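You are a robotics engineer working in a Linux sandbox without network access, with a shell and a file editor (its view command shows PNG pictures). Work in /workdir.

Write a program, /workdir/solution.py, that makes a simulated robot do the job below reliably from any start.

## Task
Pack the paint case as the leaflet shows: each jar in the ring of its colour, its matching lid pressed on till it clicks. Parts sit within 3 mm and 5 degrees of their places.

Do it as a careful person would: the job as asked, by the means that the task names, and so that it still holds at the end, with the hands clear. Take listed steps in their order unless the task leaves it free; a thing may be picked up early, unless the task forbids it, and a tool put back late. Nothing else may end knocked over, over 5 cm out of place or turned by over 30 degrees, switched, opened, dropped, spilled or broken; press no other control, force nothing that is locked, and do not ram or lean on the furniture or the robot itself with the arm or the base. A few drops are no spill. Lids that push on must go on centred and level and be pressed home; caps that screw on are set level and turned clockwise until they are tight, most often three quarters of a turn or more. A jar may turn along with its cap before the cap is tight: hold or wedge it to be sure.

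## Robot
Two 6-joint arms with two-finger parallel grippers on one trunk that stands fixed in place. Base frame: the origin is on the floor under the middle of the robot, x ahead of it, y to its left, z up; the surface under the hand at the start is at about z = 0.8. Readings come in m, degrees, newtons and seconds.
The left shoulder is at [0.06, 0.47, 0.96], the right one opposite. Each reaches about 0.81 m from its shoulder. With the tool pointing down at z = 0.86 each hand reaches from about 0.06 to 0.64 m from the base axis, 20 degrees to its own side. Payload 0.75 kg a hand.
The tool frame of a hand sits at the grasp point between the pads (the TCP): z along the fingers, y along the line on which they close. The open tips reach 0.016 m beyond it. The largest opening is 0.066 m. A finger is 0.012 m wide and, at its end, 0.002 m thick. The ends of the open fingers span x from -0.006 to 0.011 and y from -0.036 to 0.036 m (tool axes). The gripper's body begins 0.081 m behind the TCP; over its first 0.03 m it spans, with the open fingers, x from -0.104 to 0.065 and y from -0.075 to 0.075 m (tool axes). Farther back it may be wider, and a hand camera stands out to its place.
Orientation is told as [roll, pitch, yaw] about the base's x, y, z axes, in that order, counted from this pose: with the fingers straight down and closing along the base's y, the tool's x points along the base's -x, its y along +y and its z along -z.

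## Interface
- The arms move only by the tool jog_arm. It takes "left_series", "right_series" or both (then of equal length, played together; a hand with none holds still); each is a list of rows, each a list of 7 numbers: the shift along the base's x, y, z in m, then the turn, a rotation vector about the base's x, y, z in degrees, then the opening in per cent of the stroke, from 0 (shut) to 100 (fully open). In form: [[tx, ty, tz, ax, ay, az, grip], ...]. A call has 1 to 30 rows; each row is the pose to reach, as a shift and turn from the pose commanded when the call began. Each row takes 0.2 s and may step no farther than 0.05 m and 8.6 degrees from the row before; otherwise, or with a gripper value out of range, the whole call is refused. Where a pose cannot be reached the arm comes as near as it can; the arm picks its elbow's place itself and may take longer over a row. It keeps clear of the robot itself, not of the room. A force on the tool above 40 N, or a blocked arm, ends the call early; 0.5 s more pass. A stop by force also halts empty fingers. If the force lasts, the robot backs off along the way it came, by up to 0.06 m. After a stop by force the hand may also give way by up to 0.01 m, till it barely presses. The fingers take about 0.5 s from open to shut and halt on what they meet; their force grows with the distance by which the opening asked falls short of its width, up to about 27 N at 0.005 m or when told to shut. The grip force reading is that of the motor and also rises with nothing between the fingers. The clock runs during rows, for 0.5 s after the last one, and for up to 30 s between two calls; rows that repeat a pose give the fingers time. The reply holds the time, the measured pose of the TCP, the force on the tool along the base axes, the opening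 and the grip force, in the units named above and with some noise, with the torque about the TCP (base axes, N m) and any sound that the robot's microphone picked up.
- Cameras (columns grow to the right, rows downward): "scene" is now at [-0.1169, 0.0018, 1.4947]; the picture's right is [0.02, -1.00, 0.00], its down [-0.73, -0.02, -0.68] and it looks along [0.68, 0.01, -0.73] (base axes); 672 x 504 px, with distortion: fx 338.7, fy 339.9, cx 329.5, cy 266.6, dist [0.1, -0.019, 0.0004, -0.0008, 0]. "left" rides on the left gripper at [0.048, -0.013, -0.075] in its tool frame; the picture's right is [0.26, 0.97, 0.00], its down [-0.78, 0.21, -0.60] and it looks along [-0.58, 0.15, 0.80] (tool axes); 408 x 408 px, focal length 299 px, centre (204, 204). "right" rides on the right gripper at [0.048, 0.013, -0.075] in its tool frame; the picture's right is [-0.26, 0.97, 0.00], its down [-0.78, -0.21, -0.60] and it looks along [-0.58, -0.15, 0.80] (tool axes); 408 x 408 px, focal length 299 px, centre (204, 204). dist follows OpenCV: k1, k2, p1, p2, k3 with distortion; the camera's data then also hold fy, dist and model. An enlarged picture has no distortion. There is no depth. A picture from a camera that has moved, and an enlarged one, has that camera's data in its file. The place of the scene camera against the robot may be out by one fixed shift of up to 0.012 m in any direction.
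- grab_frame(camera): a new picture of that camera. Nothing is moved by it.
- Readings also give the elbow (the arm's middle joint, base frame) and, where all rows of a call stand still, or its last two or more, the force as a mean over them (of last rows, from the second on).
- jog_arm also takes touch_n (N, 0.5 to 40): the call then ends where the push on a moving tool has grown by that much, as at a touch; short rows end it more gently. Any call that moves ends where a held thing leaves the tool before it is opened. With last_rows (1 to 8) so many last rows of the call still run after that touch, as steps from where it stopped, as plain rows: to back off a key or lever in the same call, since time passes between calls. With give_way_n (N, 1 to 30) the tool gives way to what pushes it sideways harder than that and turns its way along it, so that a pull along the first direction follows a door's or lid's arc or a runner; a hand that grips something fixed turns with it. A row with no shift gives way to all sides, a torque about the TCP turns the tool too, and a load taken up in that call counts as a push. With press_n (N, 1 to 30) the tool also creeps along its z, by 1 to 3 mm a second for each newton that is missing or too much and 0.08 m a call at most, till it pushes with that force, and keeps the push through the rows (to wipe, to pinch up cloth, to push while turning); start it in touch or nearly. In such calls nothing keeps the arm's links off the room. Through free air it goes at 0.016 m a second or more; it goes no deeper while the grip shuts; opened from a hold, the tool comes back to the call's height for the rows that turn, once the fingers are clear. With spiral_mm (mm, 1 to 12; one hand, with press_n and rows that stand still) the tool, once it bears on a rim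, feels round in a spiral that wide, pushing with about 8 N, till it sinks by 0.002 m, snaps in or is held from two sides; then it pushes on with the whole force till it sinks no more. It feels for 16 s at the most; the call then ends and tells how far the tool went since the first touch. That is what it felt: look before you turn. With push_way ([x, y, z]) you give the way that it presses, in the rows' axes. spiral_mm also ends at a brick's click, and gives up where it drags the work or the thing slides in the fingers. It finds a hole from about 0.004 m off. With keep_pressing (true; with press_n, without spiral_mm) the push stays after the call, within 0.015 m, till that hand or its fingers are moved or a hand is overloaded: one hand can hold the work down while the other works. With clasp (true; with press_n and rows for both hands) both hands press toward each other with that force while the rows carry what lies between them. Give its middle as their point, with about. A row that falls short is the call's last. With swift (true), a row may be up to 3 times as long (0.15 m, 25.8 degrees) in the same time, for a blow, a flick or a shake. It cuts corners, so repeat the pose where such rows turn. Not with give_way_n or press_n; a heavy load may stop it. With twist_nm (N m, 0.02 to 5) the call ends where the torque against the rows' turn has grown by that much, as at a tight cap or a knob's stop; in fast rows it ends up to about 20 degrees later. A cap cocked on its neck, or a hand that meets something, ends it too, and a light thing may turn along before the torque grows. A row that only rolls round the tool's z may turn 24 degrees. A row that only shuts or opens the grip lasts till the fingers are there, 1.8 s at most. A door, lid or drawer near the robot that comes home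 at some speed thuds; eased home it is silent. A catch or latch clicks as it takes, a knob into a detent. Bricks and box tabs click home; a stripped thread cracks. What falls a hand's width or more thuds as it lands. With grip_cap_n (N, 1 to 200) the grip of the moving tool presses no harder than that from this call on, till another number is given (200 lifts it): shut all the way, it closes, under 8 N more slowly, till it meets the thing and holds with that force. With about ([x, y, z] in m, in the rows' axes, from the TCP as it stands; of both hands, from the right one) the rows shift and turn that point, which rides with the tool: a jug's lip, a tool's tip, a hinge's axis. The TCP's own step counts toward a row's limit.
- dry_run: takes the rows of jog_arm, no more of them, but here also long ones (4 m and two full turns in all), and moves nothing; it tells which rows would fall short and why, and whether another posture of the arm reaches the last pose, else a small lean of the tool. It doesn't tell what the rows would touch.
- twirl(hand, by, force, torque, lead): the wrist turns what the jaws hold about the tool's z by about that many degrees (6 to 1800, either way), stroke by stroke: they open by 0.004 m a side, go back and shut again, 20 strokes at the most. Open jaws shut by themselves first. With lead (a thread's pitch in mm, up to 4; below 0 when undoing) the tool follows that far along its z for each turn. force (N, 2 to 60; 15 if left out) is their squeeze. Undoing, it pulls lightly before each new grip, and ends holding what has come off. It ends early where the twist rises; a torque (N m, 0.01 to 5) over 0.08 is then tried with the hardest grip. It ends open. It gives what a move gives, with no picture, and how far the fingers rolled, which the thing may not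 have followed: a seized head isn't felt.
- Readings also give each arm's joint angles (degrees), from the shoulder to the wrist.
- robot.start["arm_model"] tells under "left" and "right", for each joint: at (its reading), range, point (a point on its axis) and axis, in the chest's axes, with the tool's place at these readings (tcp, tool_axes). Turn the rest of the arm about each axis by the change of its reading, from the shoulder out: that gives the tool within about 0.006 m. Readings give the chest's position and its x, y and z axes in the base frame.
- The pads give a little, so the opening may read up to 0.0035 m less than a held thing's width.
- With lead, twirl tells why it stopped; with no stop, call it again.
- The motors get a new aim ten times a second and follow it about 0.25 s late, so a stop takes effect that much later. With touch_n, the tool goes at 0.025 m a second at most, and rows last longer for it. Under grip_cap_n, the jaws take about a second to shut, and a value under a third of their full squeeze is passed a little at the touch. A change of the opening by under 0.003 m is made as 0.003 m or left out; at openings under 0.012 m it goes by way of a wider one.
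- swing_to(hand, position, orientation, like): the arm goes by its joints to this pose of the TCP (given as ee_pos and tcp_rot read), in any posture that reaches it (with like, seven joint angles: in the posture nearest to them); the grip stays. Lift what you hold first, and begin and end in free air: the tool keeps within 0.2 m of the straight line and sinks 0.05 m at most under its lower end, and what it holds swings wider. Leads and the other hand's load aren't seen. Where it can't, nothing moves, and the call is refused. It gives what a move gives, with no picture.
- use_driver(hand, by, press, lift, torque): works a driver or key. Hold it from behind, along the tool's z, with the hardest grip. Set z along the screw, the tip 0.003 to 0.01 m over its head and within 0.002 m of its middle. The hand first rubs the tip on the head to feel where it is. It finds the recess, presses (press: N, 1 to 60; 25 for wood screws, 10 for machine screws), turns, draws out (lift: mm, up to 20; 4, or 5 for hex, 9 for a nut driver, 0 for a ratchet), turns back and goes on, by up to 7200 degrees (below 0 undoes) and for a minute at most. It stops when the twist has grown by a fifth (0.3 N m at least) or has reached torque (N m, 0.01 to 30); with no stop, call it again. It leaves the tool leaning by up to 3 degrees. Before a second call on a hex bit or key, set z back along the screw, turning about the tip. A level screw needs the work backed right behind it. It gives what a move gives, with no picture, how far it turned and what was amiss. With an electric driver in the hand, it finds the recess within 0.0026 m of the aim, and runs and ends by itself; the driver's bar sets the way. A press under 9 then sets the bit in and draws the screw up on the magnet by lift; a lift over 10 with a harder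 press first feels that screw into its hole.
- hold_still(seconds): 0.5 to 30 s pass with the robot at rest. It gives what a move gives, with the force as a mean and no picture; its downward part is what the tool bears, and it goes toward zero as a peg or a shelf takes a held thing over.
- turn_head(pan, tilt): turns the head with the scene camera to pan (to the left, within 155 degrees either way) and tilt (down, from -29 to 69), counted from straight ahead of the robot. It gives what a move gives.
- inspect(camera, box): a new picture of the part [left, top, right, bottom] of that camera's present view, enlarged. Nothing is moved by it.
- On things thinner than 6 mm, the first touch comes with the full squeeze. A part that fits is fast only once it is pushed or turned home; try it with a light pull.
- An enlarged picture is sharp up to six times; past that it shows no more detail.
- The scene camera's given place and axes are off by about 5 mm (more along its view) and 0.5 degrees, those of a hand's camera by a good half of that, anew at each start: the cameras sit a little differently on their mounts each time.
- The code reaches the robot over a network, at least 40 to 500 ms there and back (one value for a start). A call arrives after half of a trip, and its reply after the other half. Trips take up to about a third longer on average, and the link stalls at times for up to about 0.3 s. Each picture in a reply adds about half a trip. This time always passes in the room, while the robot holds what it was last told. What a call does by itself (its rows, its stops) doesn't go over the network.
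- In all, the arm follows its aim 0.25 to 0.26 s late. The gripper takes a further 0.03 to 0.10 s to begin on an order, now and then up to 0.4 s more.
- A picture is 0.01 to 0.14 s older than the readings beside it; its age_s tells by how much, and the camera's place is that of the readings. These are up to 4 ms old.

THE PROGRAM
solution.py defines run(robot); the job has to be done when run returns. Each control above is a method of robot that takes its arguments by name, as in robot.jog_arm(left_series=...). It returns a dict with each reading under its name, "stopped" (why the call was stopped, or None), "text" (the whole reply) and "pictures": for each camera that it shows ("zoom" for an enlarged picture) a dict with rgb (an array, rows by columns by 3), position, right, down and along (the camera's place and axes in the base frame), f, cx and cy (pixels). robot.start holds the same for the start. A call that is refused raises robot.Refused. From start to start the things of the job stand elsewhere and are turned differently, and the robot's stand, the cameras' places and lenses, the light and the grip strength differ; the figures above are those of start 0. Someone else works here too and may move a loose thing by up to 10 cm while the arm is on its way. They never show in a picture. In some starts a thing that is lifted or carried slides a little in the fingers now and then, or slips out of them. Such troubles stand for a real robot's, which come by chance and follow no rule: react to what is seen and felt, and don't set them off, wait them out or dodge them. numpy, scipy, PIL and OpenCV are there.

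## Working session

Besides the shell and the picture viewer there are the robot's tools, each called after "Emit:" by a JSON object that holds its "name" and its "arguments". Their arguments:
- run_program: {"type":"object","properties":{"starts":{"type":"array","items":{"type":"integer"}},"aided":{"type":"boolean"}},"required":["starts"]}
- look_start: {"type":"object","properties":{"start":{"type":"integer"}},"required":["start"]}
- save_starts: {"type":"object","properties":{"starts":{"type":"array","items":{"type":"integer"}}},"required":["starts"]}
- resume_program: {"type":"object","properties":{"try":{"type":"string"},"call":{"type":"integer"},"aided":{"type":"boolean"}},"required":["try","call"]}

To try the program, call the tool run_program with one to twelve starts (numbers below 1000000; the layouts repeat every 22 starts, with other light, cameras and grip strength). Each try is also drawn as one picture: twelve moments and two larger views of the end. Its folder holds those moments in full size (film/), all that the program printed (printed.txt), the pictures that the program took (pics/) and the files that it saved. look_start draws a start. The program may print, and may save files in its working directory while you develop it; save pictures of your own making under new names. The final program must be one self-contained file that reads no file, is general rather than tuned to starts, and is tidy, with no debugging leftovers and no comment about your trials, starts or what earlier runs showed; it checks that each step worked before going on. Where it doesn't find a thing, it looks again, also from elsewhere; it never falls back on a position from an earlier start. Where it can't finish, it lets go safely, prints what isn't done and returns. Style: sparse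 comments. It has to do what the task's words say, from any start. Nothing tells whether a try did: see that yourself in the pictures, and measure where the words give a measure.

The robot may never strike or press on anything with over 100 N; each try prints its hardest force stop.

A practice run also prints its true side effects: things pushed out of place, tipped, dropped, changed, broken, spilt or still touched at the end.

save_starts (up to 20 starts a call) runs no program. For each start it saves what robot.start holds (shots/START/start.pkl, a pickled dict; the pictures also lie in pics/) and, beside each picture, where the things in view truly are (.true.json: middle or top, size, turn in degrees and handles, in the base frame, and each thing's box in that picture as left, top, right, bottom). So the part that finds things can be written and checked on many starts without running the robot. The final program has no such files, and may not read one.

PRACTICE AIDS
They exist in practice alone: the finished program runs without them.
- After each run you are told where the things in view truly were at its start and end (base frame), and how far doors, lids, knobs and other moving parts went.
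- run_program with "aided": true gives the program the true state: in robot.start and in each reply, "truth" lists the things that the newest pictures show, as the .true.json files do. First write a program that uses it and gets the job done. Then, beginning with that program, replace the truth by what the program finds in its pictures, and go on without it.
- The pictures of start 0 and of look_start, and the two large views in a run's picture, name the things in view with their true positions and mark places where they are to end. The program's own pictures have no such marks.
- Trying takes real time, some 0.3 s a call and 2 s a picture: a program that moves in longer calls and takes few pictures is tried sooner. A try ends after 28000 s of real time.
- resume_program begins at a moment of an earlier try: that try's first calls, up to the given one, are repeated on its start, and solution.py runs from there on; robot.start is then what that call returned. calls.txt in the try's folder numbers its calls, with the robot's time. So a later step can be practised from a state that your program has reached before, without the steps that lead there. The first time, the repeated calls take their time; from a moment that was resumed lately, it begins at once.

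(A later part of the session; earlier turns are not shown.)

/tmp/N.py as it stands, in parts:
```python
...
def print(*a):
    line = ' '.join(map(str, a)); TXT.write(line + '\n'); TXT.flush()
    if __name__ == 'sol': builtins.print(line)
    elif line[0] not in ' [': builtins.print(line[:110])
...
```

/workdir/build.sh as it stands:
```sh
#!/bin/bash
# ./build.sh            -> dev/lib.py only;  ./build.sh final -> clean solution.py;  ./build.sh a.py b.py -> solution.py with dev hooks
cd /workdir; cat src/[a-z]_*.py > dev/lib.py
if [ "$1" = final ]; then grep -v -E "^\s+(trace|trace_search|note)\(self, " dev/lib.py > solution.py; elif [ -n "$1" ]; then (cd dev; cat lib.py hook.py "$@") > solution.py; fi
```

View /tmp/m1.jpg

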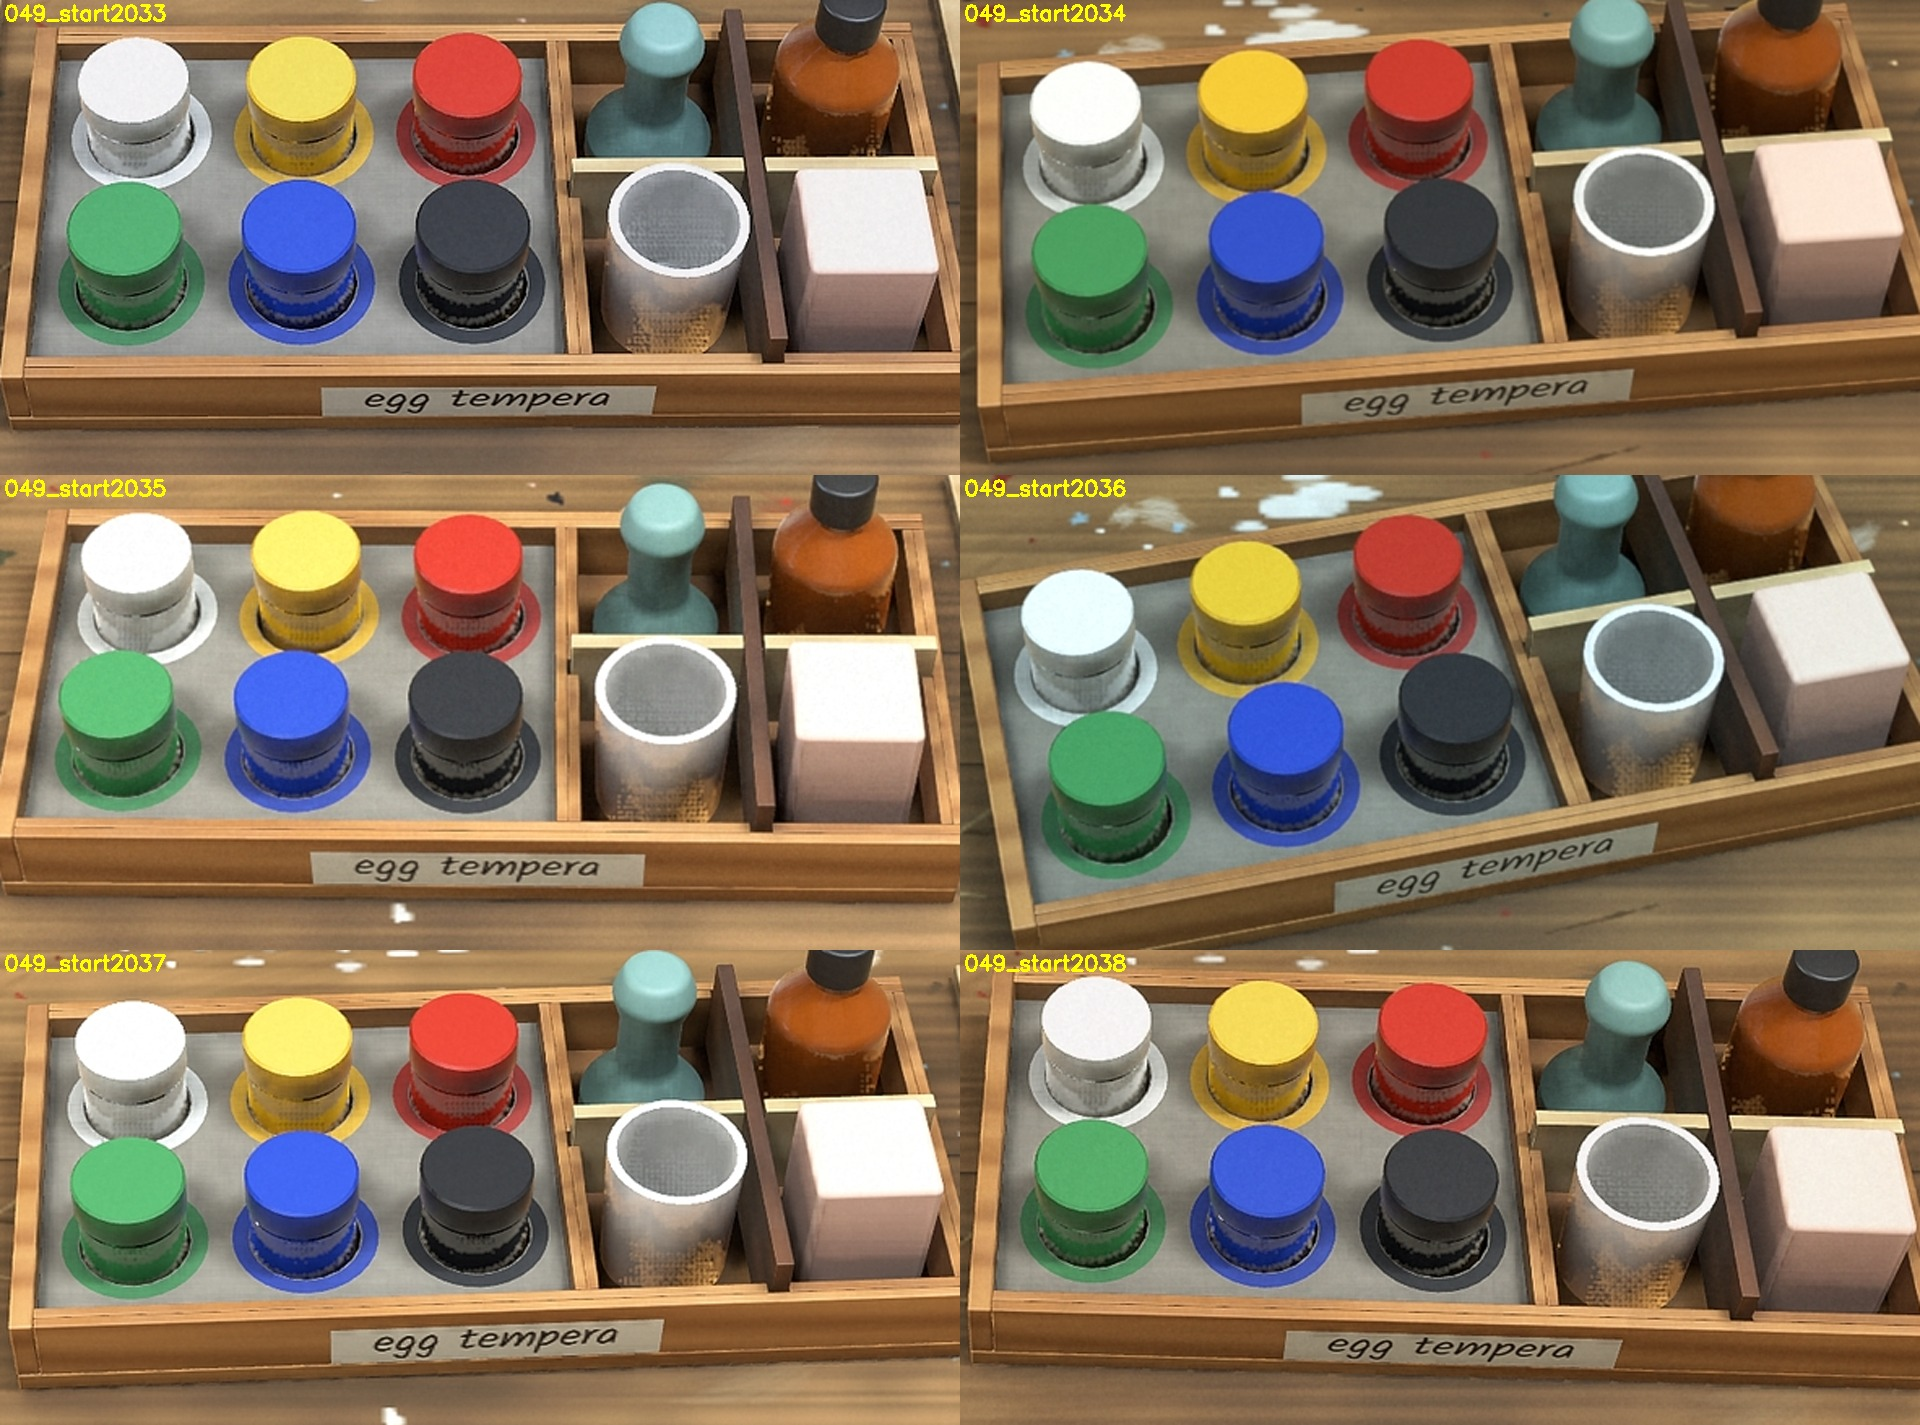

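View /tmp/m2.jpg

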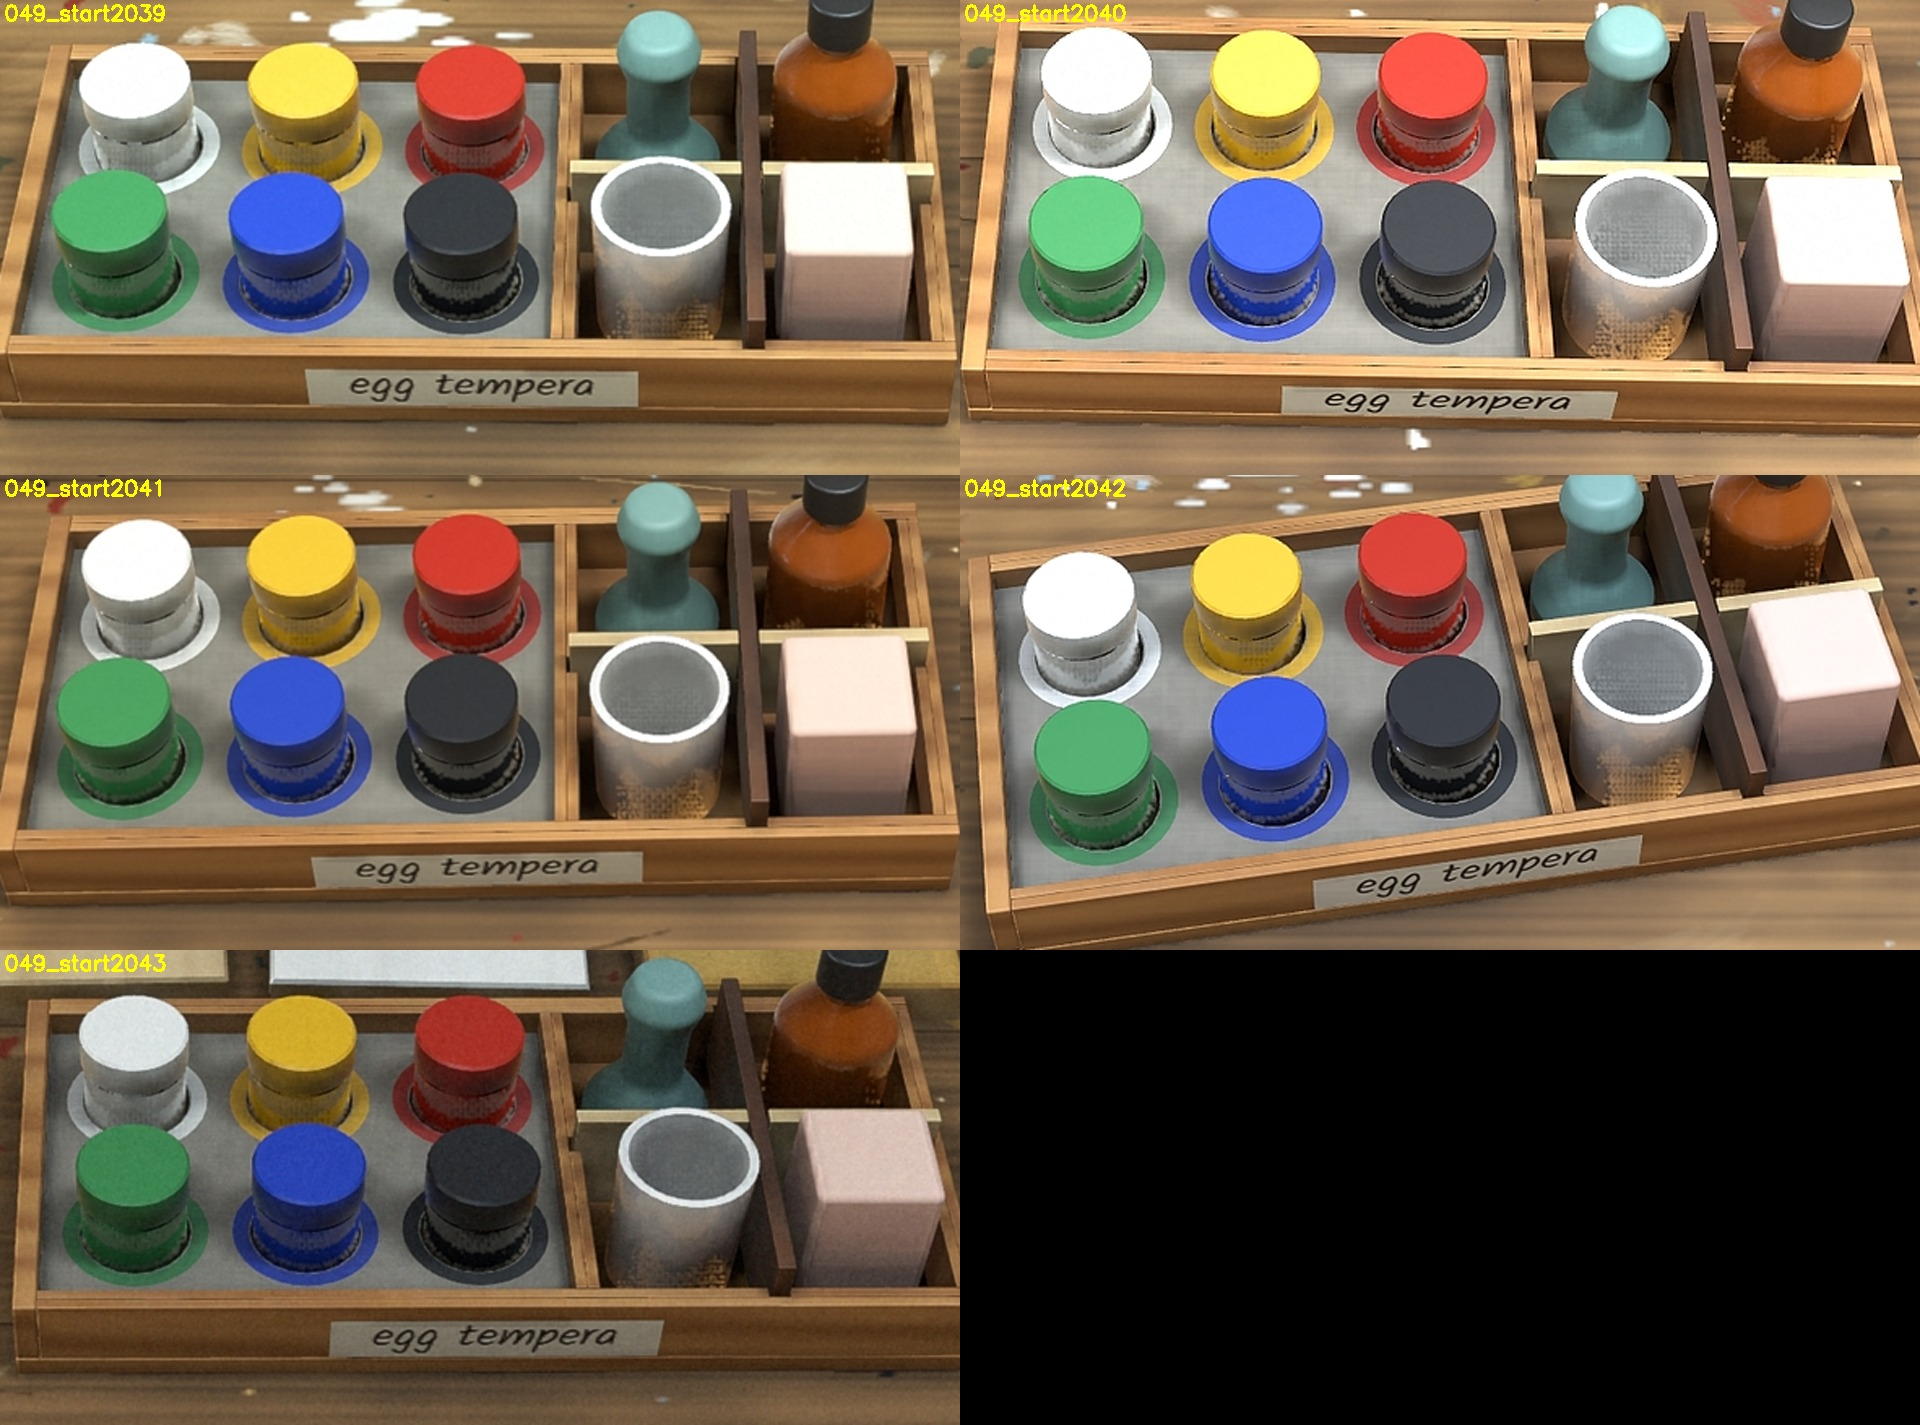

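```bash
cd /workdir && cat dev/opt.py; grep -h "review bottle" runs/0[34]*/log.txt | cut -c1-150 | tail -70; sed -n 1,200p src/i_cell.py
```

```text
VERB[0]=1; SAVE[0]=0
  [253] review bottle [ 1.45 -0.27 -0.05 -0.12  0.28  0.  ] true@253 [ 1.33  0.65 -0.1 ] tilt 0
  [733] review bottle [ 1.6  -0.56  0.09 -0.26  0.18  0.  ] true@733 [ 2.33  0.61 -0.1 ] tilt 0
  [228] review bottle [ 0.8   1.18  0.2   0.11 -0.13  0.  ] true@228 [ 1.01  1.   -0.1 ] tilt 0
  [627] review bottle [ 0.88  1.    0.23  0.02 -0.16  0.  ] true@627 [ 1.01  1.   -0.1 ] tilt 0
  [205] review bottle [ 0.28 -1.58  0.1  -0.13 -0.    0.  ] true@205 [ 0.01 -0.   -0.1 ] tilt 0
  [607] review bottle [ 0.47 -1.79  0.11 -0.23 -0.09  0.  ] true@607 [ 0.01  0.   -0.1 ] tilt 0
  [237] review bottle [-0.15 -1.64 -0.01 -0.05 -0.03  0.  ] true@237 [-0.21 -0.99 -0.1 ] tilt 0
  [624] review bottle [-0.05 -1.72  0.04  0.01 -0.01  0.  ] true@624 [-0.21 -0.99 -0.1 ] tilt 0
  [204] review bottle [0.57 0.09 0.12 0.12 0.08 0.  ] true@204 [ 0.1   0.07 -0.1 ] tilt 0
  [631] review bottle [0.59 0.38 0.14 0.32 0.1  0.  ] true@631 [ 0.1   0.07 -0.1 ] tilt 0
  [428] review bottle [ 0.65  0.35  0.1  -0.14 -0.24  0.  ] true@428 [ 0.02  0.15 -0.1 ] tilt 0
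  [837] review bottle [ 0.63  0.18  0.14 -0.3  -0.22  0.  ] true@837 [ 0.02  0.15 -0.1 ] tilt 0
  [330] review bottle [ 1.31 -0.61  0.11  0.08  0.03  0.  ] true@330 [ 1.96 -1.13 -0.1 ] tilt 0
  [721] review bottle [ 1.65 -0.86  0.21 -0.11 -0.19  0.  ] true@721 [ 1.96 -1.13 -0.1 ] tilt 0
  [251] review bottle [-0.28  0.29  0.06 -0.04  0.13  0.  ] true@251 [ 0.02  0.15 -0.1 ] tilt 0
  [626] review bottle [-0.14  0.26  0.18 -0.03  0.06  0.  ] true@626 [ 0.02  0.15 -0.1 ] tilt 0
  [205] review bottle [-0.41  0.39  0.12  0.03 -0.07  0.  ] true@205 [-0.35  1.36 -0.1 ] tilt 0
  [596] review bottle [-0.39  0.24  0.11 -0.15 -0.1   0.  ] true@596 [-0.35  1.36 -0.1 ] tilt 0
  [390] review bottle [ 1.04 -0.52  0.01 -0.12  0.25  0.  ] true@390 [ 0.3  -0.32 -0.1 ] tilt 0
  [853] review bottle [ 0.99 -0.5  -0.01 -0.2   0.33  0.  ] true@853 [ 1.3  -0.35 -0.1 ] tilt 0
  [1067] review bottle [ 1.01 -0.63  0.11 -0.31  0.29  0.  ] true@1067 [ 1.3  -0.35 -0.1 ] tilt 0
  [1074] review bottle [ 0.93 -0.83  0.29 -0.35  0.27  0.  ] true@1074 [ 1.3  -0.35 -0.1 ] tilt 0
  [1245] review bottle [ 0.87 -0.97  0.24 -0.33  0.39  0.  ] true@1245 [ 1.3  -0.35 -0.1 ] tilt 0
  [1252] review bottle [ 0.84 -0.89  0.21 -0.27  0.42  0.  ] true@1252 [ 1.3  -0.35 -0.1 ] tilt 0
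  [286] review bottle [ 0.79 -0.17  0.08  0.02 -0.13  0.  ] true@286 [ 0.66  0.83 -0.1 ] tilt 0
  [667] review bottle [ 0.76 -0.4   0.06 -0.13 -0.13  0.  ] true@667 [ 0.66  0.83 -0.1 ] tilt 0
  [806] review bottle [ 0.75 -0.5   0.08 -0.2  -0.15  0.  ] true@806 [ 0.66  0.83 -0.1 ] tilt 0
  [813] review bottle [ 0.7  -0.63  0.1  -0.29 -0.09  0.  ] true@813 [ 0.66  0.83 -0.1 ] tilt 0
  [952] review bottle [ 0.65 -0.69  0.15 -0.35 -0.07  0.  ] true@952 [ 0.66  0.83 -0.1 ] tilt 0
  [959] review bottle [ 0.59 -0.83  0.19 -0.4  -0.03  0.  ] true@959 [ 0.66  0.83 -0.1 ] tilt 0
  [209] review bottle [ 0.79 -0.54  0.03 -0.09  0.03  0.  ] true@209 [ 1.43 -0.81 -0.1 ] tilt 0
  [625] review bottle [ 1.42 -4.44 -0.5  -3.19 -0.25  0.  ] true@625 [ 1.43 -0.81 -0.1 ] tilt 0
  [291] review bottle [ 1.36 -0.19  0.05 -0.26 -0.13  0.  ] true@291 [ 1.01  0.26 -0.1 ] tilt 0
  [691] review bottle [ 1.39 -0.5   0.12 -0.55 -0.14  0.  ] true@691 [ 1.01  0.26 -0.1 ] tilt 0
  [370] review bottle [ 0.56  0.61  0.18  0.03 -0.14  0.  ] true@370 [-0.25  1.72 -0.1 ] tilt 0
  [793] review bottle [ 0.61 -3.7   0.09 -3.36 -0.08  0.  ] true@793 [-0.25  1.72 -0.1 ] tilt 0
  [213] review bottle [ 0.26  0.05  0.09 -0.   -0.17  0.  ] true@213 [ 0.01 -0.   -0.1 ] tilt 0
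  [708] review bottle [ 0.29 -5.51  0.54 -3.92 -0.16  0.  ] true@708 [ 0.01 -0.   -0.1 ] tilt 0
  [220] review bottle [1.17 0.79 0.03 0.06 0.08 0.  ] true@220 [ 1.09 -0.07 -0.1 ] tilt 0
  [653] review bottle [ 1.1   0.07  0.13 -0.33  0.17  0.  ] true@653 [ 1.09 -0.07 -0.1 ] tilt 0
  [266] review bottle [-0.21 -1.29  0.08  0.01 -0.05  0.  ] true@266 [ 0.01 -1.   -0.1 ] tilt 0
  [692] review bottle [ 0.03 -1.91  0.32 -0.24 -0.23  0.  ] true@692 [ 0.01 -1.   -0.1 ] tilt 0
  [233] review bottle [-0.35 -0.01 -0.06 -0.21 -0.07  0.  ] true@233 [-0.67  0.72 -0.1 ] tilt 0
  [696] review bottle [-0.35 -0.83  0.18 -0.57 -0.09  0.  ] true@696 [ 0.33  0.68 -0.1 ] tilt 0
  [311] review bottle [ 1.11 -1.14  0.02  0.1  -0.14  0.  ] true@311 [ 1.62 -1.19 -0.1 ] tilt 0
  [684] review bottle [ 0.22 -7.22  0.16 -4.28  0.58  0.  ] true@684 [ 1.62 -1.19 -0.1 ] tilt 0
  [718] review bottle [ 0.55 -4.32 -0.18 -3.37  0.26  0.  ] true@718 [ 1.66  0.81 -0.1 ] tilt 0
  [725] review bottle [ 0.68 -4.61  0.18 -3.7   0.17  0.  ] true@725 [ 1.66  0.81 -0.1 ] tilt 0
  [252] review bottle [ 0.75 -1.87  0.03 -0.06  0.08  0.  ] true@252 [ 0.26 -1.32 -0.1 ] tilt 0
  [722] review bottle [ 0.86 -2.31  0.41 -0.34  0.12  0.  ] true@722 [ 0.26 -1.32 -0.1 ] tilt 0
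  [255] review bottle [ 0.29 -1.64  0.07 -0.21  0.09  0.  ] true@255 [ 0.3  -0.32 -0.1 ] tilt 0
  [724] review bottle [ 0.52 -2.35  0.55 -0.5  -0.05  0.  ] true@724 [ 0.3  -0.32 -0.1 ] tilt 0
  [257] review bottle [-0.26 -0.    0.07 -0.27 -0.27  0.  ] true@257 [-0.6   1.16 -0.1 ] tilt 0
  [672] review bottle [-0.23 -1.29  0.18 -1.12 -0.32  0.  ] true@672 [-0.6   1.16 -0.1 ] tilt 0
  [205] review bottle [-0.74 -0.78  0.11  0.05 -0.02  0.  ] true@205 [-1.19 -0.78 -0.1 ] tilt 0
  [579] review bottle [-0.5  -0.36 -0.07  0.13 -0.12  0.  ] true@579 [-1.19 -0.78 -0.1 ] tilt 0
  [231] review bottle [-0.46 -0.28  0.04 -0.25  0.06  0.  ] true@231 [ 0.33  0.68 -0.1 ] tilt 0
  [715] review bottle [-0.32 -0.76  0.15 -0.57 -0.06  0.  ] true@715 [ 0.33  0.68 -0.1 ] tilt 0
  [221] review bottle [ 0.57 -0.95  0.03 -0.25  0.03  0.  ] true@221 [ 0.89 -0.62 -0.1 ] tilt 0
  [628] review bottle [ 0.69 -1.18  0.14 -0.35 -0.08  0.  ] true@628 [ 0.89 -0.62 -0.1 ] tilt 0
  [377] review bottle [ 0.38  1.36  0.11 -0.44 -0.09  0.  ] true@377 [ 0.01  2.   -0.1 ] tilt 0
  [850] review bottle [ 0.55  1.13  0.14 -0.6  -0.16  0.  ] true@850 [ 0.01  2.   -0.1 ] tilt 0
  [207] review bottle [ 0.99  0.31  0.13 -0.   -0.11  0.  ] true@207 [ 1.42  0.19 -0.1 ] tilt 0
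  [680] review bottle [ 1.01  0.19  0.25 -0.07 -0.12  0.  ] true@680 [ 0.42  0.18 -0.1 ] tilt 0
  [237] review bottle [ 0.79  0.18  0.12  0.06 -0.19  0.  ] true@237 [ 0.64 -0.17 -0.1 ] tilt 0
  [690] review bottle [ 0.88  0.32  0.29  0.14 -0.22  0.  ] true@690 [ 0.64 -0.17 -0.1 ] tilt 0
  [212] review bottle [ 0.53  0.78  0.12  0.07 -0.03  0.  ] true@212 [ 1.16  0.86 -0.1 ] tilt 0
  [597] review bottle [ 0.48  0.95  0.08  0.18 -0.01  0.  ] true@597 [ 1.16  0.86 -0.1 ] tilt 0
  [213] review bottle [-0.17 -0.46 -0.02 -0.2  -0.06  0.  ] true@213 [ 0.64 -0.17 -0.1 ] tilt 0
  [731] review bottle [-0.01 -0.29  0.1  -0.02 -0.16  0.  ] true@731 [-0.38 -1.15 -0.1 ] tilt 0


# ---------------------------------------------------------------- looking and moving

def grasps(*rows):
    return [Grasp(*row, lean) for row in rows for lean in LEANS]


def upturned_grasps(shape, *rows):
    """Ways to take a thing that stands on its head."""
    return [Grasp(*row, lean, overturned(shape, pose())) for row in rows for lean in LEANS[:11]]


def edgewise_grasps():
    """Ways to take a fallen divider across its width, with the jaws in its plane or somewhat askew."""
    rolls = [(0, 3.4, 3.6), (0, -1, 3), (16, -2.2, 3.4), (-16, -2.2, 3.4)]
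    return [Grasp(along, height, 40, penalty + abs(along) / 100, lean, pose(rx((side + roll) * DEG), UP * 20 * MM))
            for side in (-90, 90) for roll, height, penalty in rolls for along in (-22, 22, 45) for lean in LEANS[:9]]


def overturned(shape, B):
    middle = pose(None, shape.middle)
    return B @ middle @ pose(rx(np.pi)) @ inv(middle)


def rest_doubt(T, shift):
    """How well the pose of a thing is known that has been seen resting, upright or not."""
    lean = (1.5 if slant(T) < 5 * DEG else 9) * DEG
    A = adjoint(pose(T[:3, :3].T))
    return A @ spread([shift, shift, 4 * MM], [lean, lean, 5 * DEG]) @ A.T


class Cell:
    """The robot and what it knows of the table."""

    def __init__(self, robot):
        self.robot, self.belief = robot, Belief()
        self.arms = [Arm(robot, name, self.belief) for name in ('left', 'right')]
        self.head = Part(self.belief, np.eye(4), spread(8 * MM, .4 * DEG))
        self.gains = {camera: np.ones(3) for camera in [None] + self.arms}
        self.overview, self.map, self.outset, self.things = None, None, None, {}
        self.case = self.add('case', case_shape())
        self.add('mill', mill_shape())
        self.add('rack', rack_shape())
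        self.add('muller', muller_shape(), 0, grasps((0, 59, 28.4, 0), (0, 38, 22, 1.5), (0, 6.5, 45.2, 2)))
        self.add('bottle', bottle_shape(), 0, grasps((0, 76, 21.6, 0), (0, 40, 42.6, 1)))
        self.add('soap', soap_shape(), 4, grasps((0, 48, 42, 0), (0, 32, 42, .5)))
        cup = cup_shape()
        self.add('cup', cup, 0, grasps((0, 48, 45.6, 0), (0, 32, 45, .5)) + upturned_grasps(cup, (0, 42, 43.6, 0)))
        for name, length, *look in (('dark divider', 141, 'walnut', False), ('pale divider', 125, 'birch', True)):
            self.add(name, divider_shape(length, *look), 2,
                     grasps((37.5 - length / 2, 28, 6, 0), (-18, 28, 6, .4), (25, 28, 6, .8)) + edgewise_grasps())
        colours = sorted(RINGS, key=lambda c: c in ('white', 'black'))
        for colour, jar in zip(colours, map(jar_shape, colours)):
            self.add(colour + ' jar', jar, 0, grasps((0, 27, 36, 0), (0, 31, 36, .3), (0, 13, 36, .6))
                     + upturned_grasps(jar, (0, 36, 36, 0)))
        for colour, lid in zip(colours, map(lid_shape, colours)):
            self.add(colour + ' lid', lid, 0, grasps((0, 6.5, 38, 0), (0, 8, 38, .2), (0, 9.5, 38, .6))
                     + upturned_grasps(lid, (0, 7, 38, 0), (0, 9, 38, .4), (0, 10.5, 38, 1)))

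    def add(self, name, *details):
        self.things[name] = Thing(self.belief, name, *details)
        return self.things[name]

    def other(self, arm):
        return self.arms[arm is self.arms[0]]

    def known(self, but=None):
        return [t for t in self.things.values() if t.known and t is not but]

    def terrain(self, *but):
        standing = [t for t in self.things.values() if t.holder not in self.arms and t not in but]
        clouds = [carry(B, t.shape.cloud) for t in standing for B in ([t.pose] if t.known else t.hints[:1])]
        return Terrain(clouds + [X for t in but for X in t.bumps])

    def eye(self, pic):
        return pic.arm.mount.after(pic.arm.frame()) if pic.arm else self.head.after(self.belief.origin())

    def picture(self, shots, arm=None):
        return Picture(shots, self.gains[arm], arm)

    def balance(self, pic):
        """Sets a camera's colour balance by the case's grey insert and its white ring."""
        T = inv(self.eye(pic)[0]) @ self.case.pose
        uv, paint, _ = self.sight(pic, self.case, T).skin(T, 9999)
        if (paint == PAINT['grey']).sum() > 40:
            gains = [colour / np.median(sample(pic.rgb, uv[paint == PAINT[name]]), 0)
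                     for name, colour in NEUTRALS.items() if (paint == PAINT[name]).sum() > 8]
            self.gains[pic.arm] *= gains[0][1] * np.mean([gain / gain[1] for gain in gains], 0)

    def hand_picture(self, arm):
        arm.flex.loosen(.2 * MM, .03 * DEG)
        return self.picture([self.robot.grab_frame(camera=arm.name)['pictures'][arm.name]], arm)

    def pixel(self, X):
        """Where points lie in the scene camera's whole, distorted picture."""
        view, X = self.overview, carry(inv(self.head.value), np.atleast_2d(X))
        K = np.array([[view['f'], 0, view['cx']], [0, view.get('fy', view['f']), view['cy']], [0, 0, 1]])
        return cv2.projectPoints(X, np.zeros(3), np.zeros(3), K, np.array(view.get('dist', [0.0] * 5)))[0][:, 0]

    def zoom(self, uv):
        size = np.array(self.overview['rgb'].shape[1::-1])
        half = size / 2 * np.clip((np.ptp(uv, axis=0) / size).max(), 1 / 6, 1)
        middle = np.clip((uv.min(0) + uv.max(0)) / 2, half, size - half)
        return self.robot.inspect(camera='scene', box=np.r_[middle - half, middle + half].tolist())['pictures']['zoom']

    def scene_picture(self, point, reach):
        around = reach * np.array([[.7, 0, 0], [-.7, 0, 0], [0, 1, 0], [0, -1, 0]])
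        return self.picture([self.zoom(self.pixel(point + around))])

    def hands(self, pic):
        return [screen for arm in self.arms for screen in arm.screens(arm is pic.arm)]

    def sight(self, pic, thing, T):
        back = inv(self.eye(pic)[0])
        screens = [(shape, back @ S, slack) for shape, S, slack in self.hands(pic)]
        centre = carry(T, thing.shape.middle)
        for other in self.known(thing):
            S = back @ other.pose
            X = carry(S, other.shape.middle)
            aside = np.linalg.norm(X - centre * np.clip(X @ centre / (centre @ centre), 0, 1))
            if aside < thing.shape.radius + other.shape.radius:
                near = other is self.case or other.holder is thing or thing.holder is other.holder is self.case
                screens.append((other.shape, S, .3 * MM if near else -.7 * MM))
        return Sight(pic, thing.shape, back[:3, 2], screens)

    def observe(self, pic, *things):
        """Refines things in a picture. For each: True if it is there, False if not, None if it is out of sight."""
        verdicts = []
        for thing in things:
            if pic.arm and thing.holder is pic.arm:
                self.check_swing(pic, thing)
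            T, H, S = self.belief.relate(self.eye(pic), thing.frame())
            sight = self.sight(pic, thing, T)
            edges = sight.outline(T)[0]
            if len(edges) < 22 or edges[:, 11].sum() < 8:
                verdicts.append(None)
                continue
            d, info, share = sight.locate(T, S)
            odd = d @ np.linalg.solve(S, d) > 20
            held_down = thing.holder is self.case and (thing.fast or any(arm.load for arm in self.arms))
            if (share < .68 or odd) and not held_down:
                slip = self.slip(thing)
                slender = thing.kind == 'divider' and share < .6 and not (thing.holder and thing.holder is pic.arm)
                wide = sight.locate(T, S + slip, asides=np.array([-17, -8, 8, 17] * slender) * MM)
                if wide[2] > share + (-.03 if odd else .12) and sight.painted(T @ twist(wide[0])) > .3:
                    thing.fade(1, slip)
                    S, (d, info, share) = S + slip, wide
            familiar = (thing.checked or thing is self.case) and d @ np.linalg.solve(S, d) < 5
            least = .46 if thing.name == 'pale divider' and not thing.holder else .3  # it has the table's colour
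            offered = pic.arm and thing.holder is self.other(pic.arm) and not odd
            there = (share > (.4 if offered else .5 if familiar else .7)
                     or share > least and sight.painted(T @ twist(d), shaded=thing.holder in self.arms) > .28)
            there = there and self.contrary(sight, thing, T @ twist(d)) < .7
            if there:
                blur, depth = .12 * MM / thing.shape.radius, np.r_[inv(T)[:3, 3], 0, 0, 0]
                self.belief.learn(H, S, d, info, spread(.12 * MM, blur) + 3 * blur ** 2 * np.outer(depth, depth))
            trace(self, pic, thing, sight, T, d, S, share, there)
            verdicts.append(there)
        return verdicts

    def check_swing(self, pic, thing):
        """Notices if a held thing has swung far round between the fingers."""
        held, pinch, found = thing.value, pose(None, PINCH), []
        for angle in np.r_[0, np.arange(-100, 101, 20)] * DEG:
            thing.value = pinch @ pose(ry(angle)) @ inv(pinch) @ held
            found.append(self.judge(pic, thing, thing.pose))
            if found[0][0] > .5 * found[0][1]:
                break
        thing.value = held
        merit, most, B = max(found, key=lambda f: f[0])
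        note(self, 'swing', thing, pic.arm, found)
        if merit > max(found[0][0] + .15, .4 * most):
            thing.value = inv(pic.arm.pose) @ B
            thing.fade(0, self.slip(thing) * .5 ** 2)

    def slip(self, thing):
        """How far a thing may have been shifted unnoticed and still be recognised."""
        if thing.holder in self.arms:
            A = adjoint(inv(thing.value) @ pose(None, PINCH))
            return A @ spread(np.array([3, .5, 4]) * MM, np.array([2, 9, 2]) * DEG) @ A.T
        if thing.kind == 'divider' and thing.upright:
            return spread(4 * MM, np.array([.5, 1.5, 6]) * DEG)
        return spread(4 * MM, 6 * DEG) if thing.grips else spread([5 * MM, 5 * MM, 0], [0, 0, 1.5 * DEG])

    def taken(self, pic, but, *more):
        """At half size, the parts of a picture that show known things, and more shapes at their poses."""
        mask, back = np.zeros(pic.coarse.shape[:2], np.uint8), inv(self.eye(pic)[0])
        for shape, B in [(t.shape, t.pose) for t in self.known(but) if t.grips] + list(more):
            X = carry(back @ B, shape.cloud)
            if X[:, 2].min() > .02:
                cv2.fillConvexPoly(mask, cv2.convexHull((pic.project(X) / 2).astype(np.int32)), 1)
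        return mask > 0

    def barren(self, thing):
        """At half size, the parts of the map where a thing that has been moved cannot be: nothing has changed there."""
        if thing.home is None:
            return np.zeros(self.map.coarse.shape[:2], bool)
        return self.map.unchanged(*self.outset) & ~self.taken(self.map, thing, (thing.shape, thing.home))
```

```bash
cd /workdir && grep -H "review \(bottle\|muller\|cup\|soap\)" runs/0[34]*/log.txt | python3 -c "
import sys,re,numpy as np
for l in sys.stdin:
    m=re.findall(r'\[([^\]]*)\]',l)
    e=np.array(m[1].split(),float)
    if np.hypot(*e[3:5])>1 and np.hypot(*e[:2])<15: print(l.strip()[:170])
"; cat dev/t45.py; cat dev/replay.py | head -60; cat dev/rp.sh
```

```text
runs/032_start1024/log.txt:  [709] review soap [ 0.32 -1.16  0.3   0.99 -0.4  -0.37] true@709 [ 0.31 -0.62 -0.  ] tilt 0
runs/032_start337/log.txt:  [651] review soap [ 1.29 -0.42  0.13  1.24 -0.74 -0.28] true@651 [ 0.11 -1.63 -0.  ] tilt 0
runs/032_start443/log.txt:  [733] review soap [ 0.07  0.65  0.79  0.9  -0.49 -0.31] true@733 [-0.12  0.66 -0.  ] tilt 0
runs/033_start337/log.txt:  [631] review soap [ 0.46 -0.5   0.05  1.04 -0.24 -0.35] true@631 [ 0.11 -1.63 -0.  ] tilt 0
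runs/033_start563/log.txt:  [1245] review soap [-0.19 -0.45  0.46  0.94 -0.47 -1.03] true@1245 [-0.12  0.66 -0.  ] tilt 0
runs/033_start563/log.txt:  [1252] review soap [-0.2  -0.46  0.6   0.99 -0.53 -0.98] true@1252 [-0.12  0.66 -0.  ] tilt 0
runs/033_start570/log.txt:  [952] review soap [-0.25 -0.87  0.4  -1.12  0.07 -0.08] true@952 [-0.58  0.84 -0.  ] tilt 0
runs/033_start570/log.txt:  [959] review soap [-0.19 -0.97  0.3  -1.32  0.09 -0.21] true@959 [-0.58  0.84 -0.  ] tilt 0
runs/034_start324/log.txt:  [625] review bottle [ 1.42 -4.44 -0.5  -3.19 -0.25  0.  ] true@625 [ 1.43 -0.81 -0.1 ] tilt 0
runs/034_start551/log.txt:  [793] review bottle [ 0.61 -3.7   0.09 -3.36 -0.08  0.  ] true@793 [-0.25  1.72 -0.1 ] tilt 0
runs/034_start556/log.txt:  [708] review bottle [ 0.29 -5.51  0.54 -3.92 -0.16  0.  ] true@708 [ 0.01 -0.   -0.1 ] tilt 0
runs/034_start557/log.txt:  [653] review soap [ 1.72 -0.32  0.36  0.77 -0.75 -0.73] true@653 [ 1.24 -0.78  0.  ] tilt 0
runs/034_start563/log.txt:  [696] review soap [ 0.18 -0.96  0.43  1.23 -0.51 -0.35] true@696 [ 0.84 -0.38  0.  ] tilt 0
runs/034_start571/log.txt:  [684] review bottle [ 0.22 -7.22  0.16 -4.28  0.58  0.  ] true@684 [ 1.62 -1.19 -0.1 ] tilt 0
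runs/034_start571/log.txt:  [684] review soap [ 0.41 -0.77  0.49  1.31 -0.19 -0.18] true@684 [ 0.39 -1.18 -0.  ] tilt 0
runs/034_start571/log.txt:  [718] review bottle [ 0.55 -4.32 -0.18 -3.37  0.26  0.  ] true@718 [ 1.66  0.81 -0.1 ] tilt 0
runs/034_start571/log.txt:  [718] review soap [ 0.39 -0.95  0.8   1.43 -0.2  -0.25] true@718 [ 0.39 -1.18 -0.  ] tilt 0
runs/034_start571/log.txt:  [725] review bottle [ 0.68 -4.61  0.18 -3.7   0.17  0.  ] true@725 [ 1.66  0.81 -0.1 ] tilt 0
runs/034_start571/log.txt:  [725] review soap [ 0.43 -0.83  0.97  1.67 -0.22 -0.21] true@725 [ 0.39 -1.18 -0.  ] tilt 0
runs/040_start2013/log.txt:  [672] review bottle [-0.23 -1.29  0.18 -1.12 -0.32  0.  ] true@672 [-0.6   1.16 -0.1 ] tilt 0
runs/040_start2016/log.txt:  [628] review soap [ 0.44  1.32  0.03  1.31 -0.54  0.22] true@628 [ 0.29  0.32 -0.  ] tilt 0
runs/040_start2021/log.txt:  [731] review soap [ 1.1  -0.87  0.83  0.86 -0.79 -0.59] true@731 [-0.63 -2.16 -0.  ] tilt 0
import sys; from at import at
import os; os.system('rm -f /tmp/rp/ov_*')
try: g,P=at(sys.argv[1],int(sys.argv[2]),src='/tmp/N.py',quiet=False,save=1)
except SystemExit: pass
import sys,pickle,os
class Replay:
    class Refused(Exception): pass
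    def __init__(s,run): s.L=pickle.load(open(f'/workdir/runs/{run}/log.pkl','rb')); s.start=s.L[0][2]; s.i=0
    def __getattr__(s,name):
        def f(**k):
            s.i+=1
            if s.i>=len(s.L) or s.L[s.i][0]!=name: print('DIVERGED at',s.i,name); raise SystemExit
            return s.L[s.i][2]
        return f
def module(path):
    g={'__name__':'sol'}; exec(compile(open(path).read(),path,'exec'),g); g['dump']=lambda:None; return g
if __name__=='__main__':
    os.makedirs('/tmp/rp',exist_ok=True); os.chdir('/tmp/rp'); os.system('rm -f ov_*')
    g=module(sys.argv[2] if len(sys.argv)>2 else f'/workdir/runs/{sys.argv[1]}/solution.py'); g['run'](Replay(sys.argv[1]))
#!/bin/bash
# rp.sh RUN [verb]: replay a run with its own program, saving overlays
cd /workdir/dev; (cat /workdir/runs/$1/solution.py; echo "VERB[0]=${2:-1}; SAVE[0]=1") > /tmp/rp_sol.py; python3 replay.py $1 /tmp/rp_sol.py
```

```bash
cd /workdir && ./build.sh opt.py && cp solution.py /tmp/N.py && cat dev/at.py
```

```text
"""replay a run with its own program up to call N and give the packer:  g,P=at(run,N)"""
import sys,os,pickle
from replay import Replay,module
class Stop(BaseException): pass
def at(run,n,src=None,quiet=True,save=0):
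    os.makedirs('/tmp/rp',exist_ok=True); os.chdir('/tmp/rp')
    g=module(src or f'/workdir/runs/{run}/solution.py'); g['SAVE'][0]=save
    if quiet: g['print']=lambda *a:None
    R=Replay(run); box={}
    class Cut(Replay):
        def __init__(s): s.__dict__.update(R.__dict__)
        def __getattr__(s,name):
            f=Replay.__getattr__(s,name)
            def h(**k):
                if s.i>=n: raise Stop
                return f(**k)
            return h
    init=g['Packer'].__init__
    def new(s,robot): box['P']=s; init(s,robot)
    g['Packer'].__init__=new
    try: g['run'](Cut())
    except Stop: pass
    return g,box['P']
```

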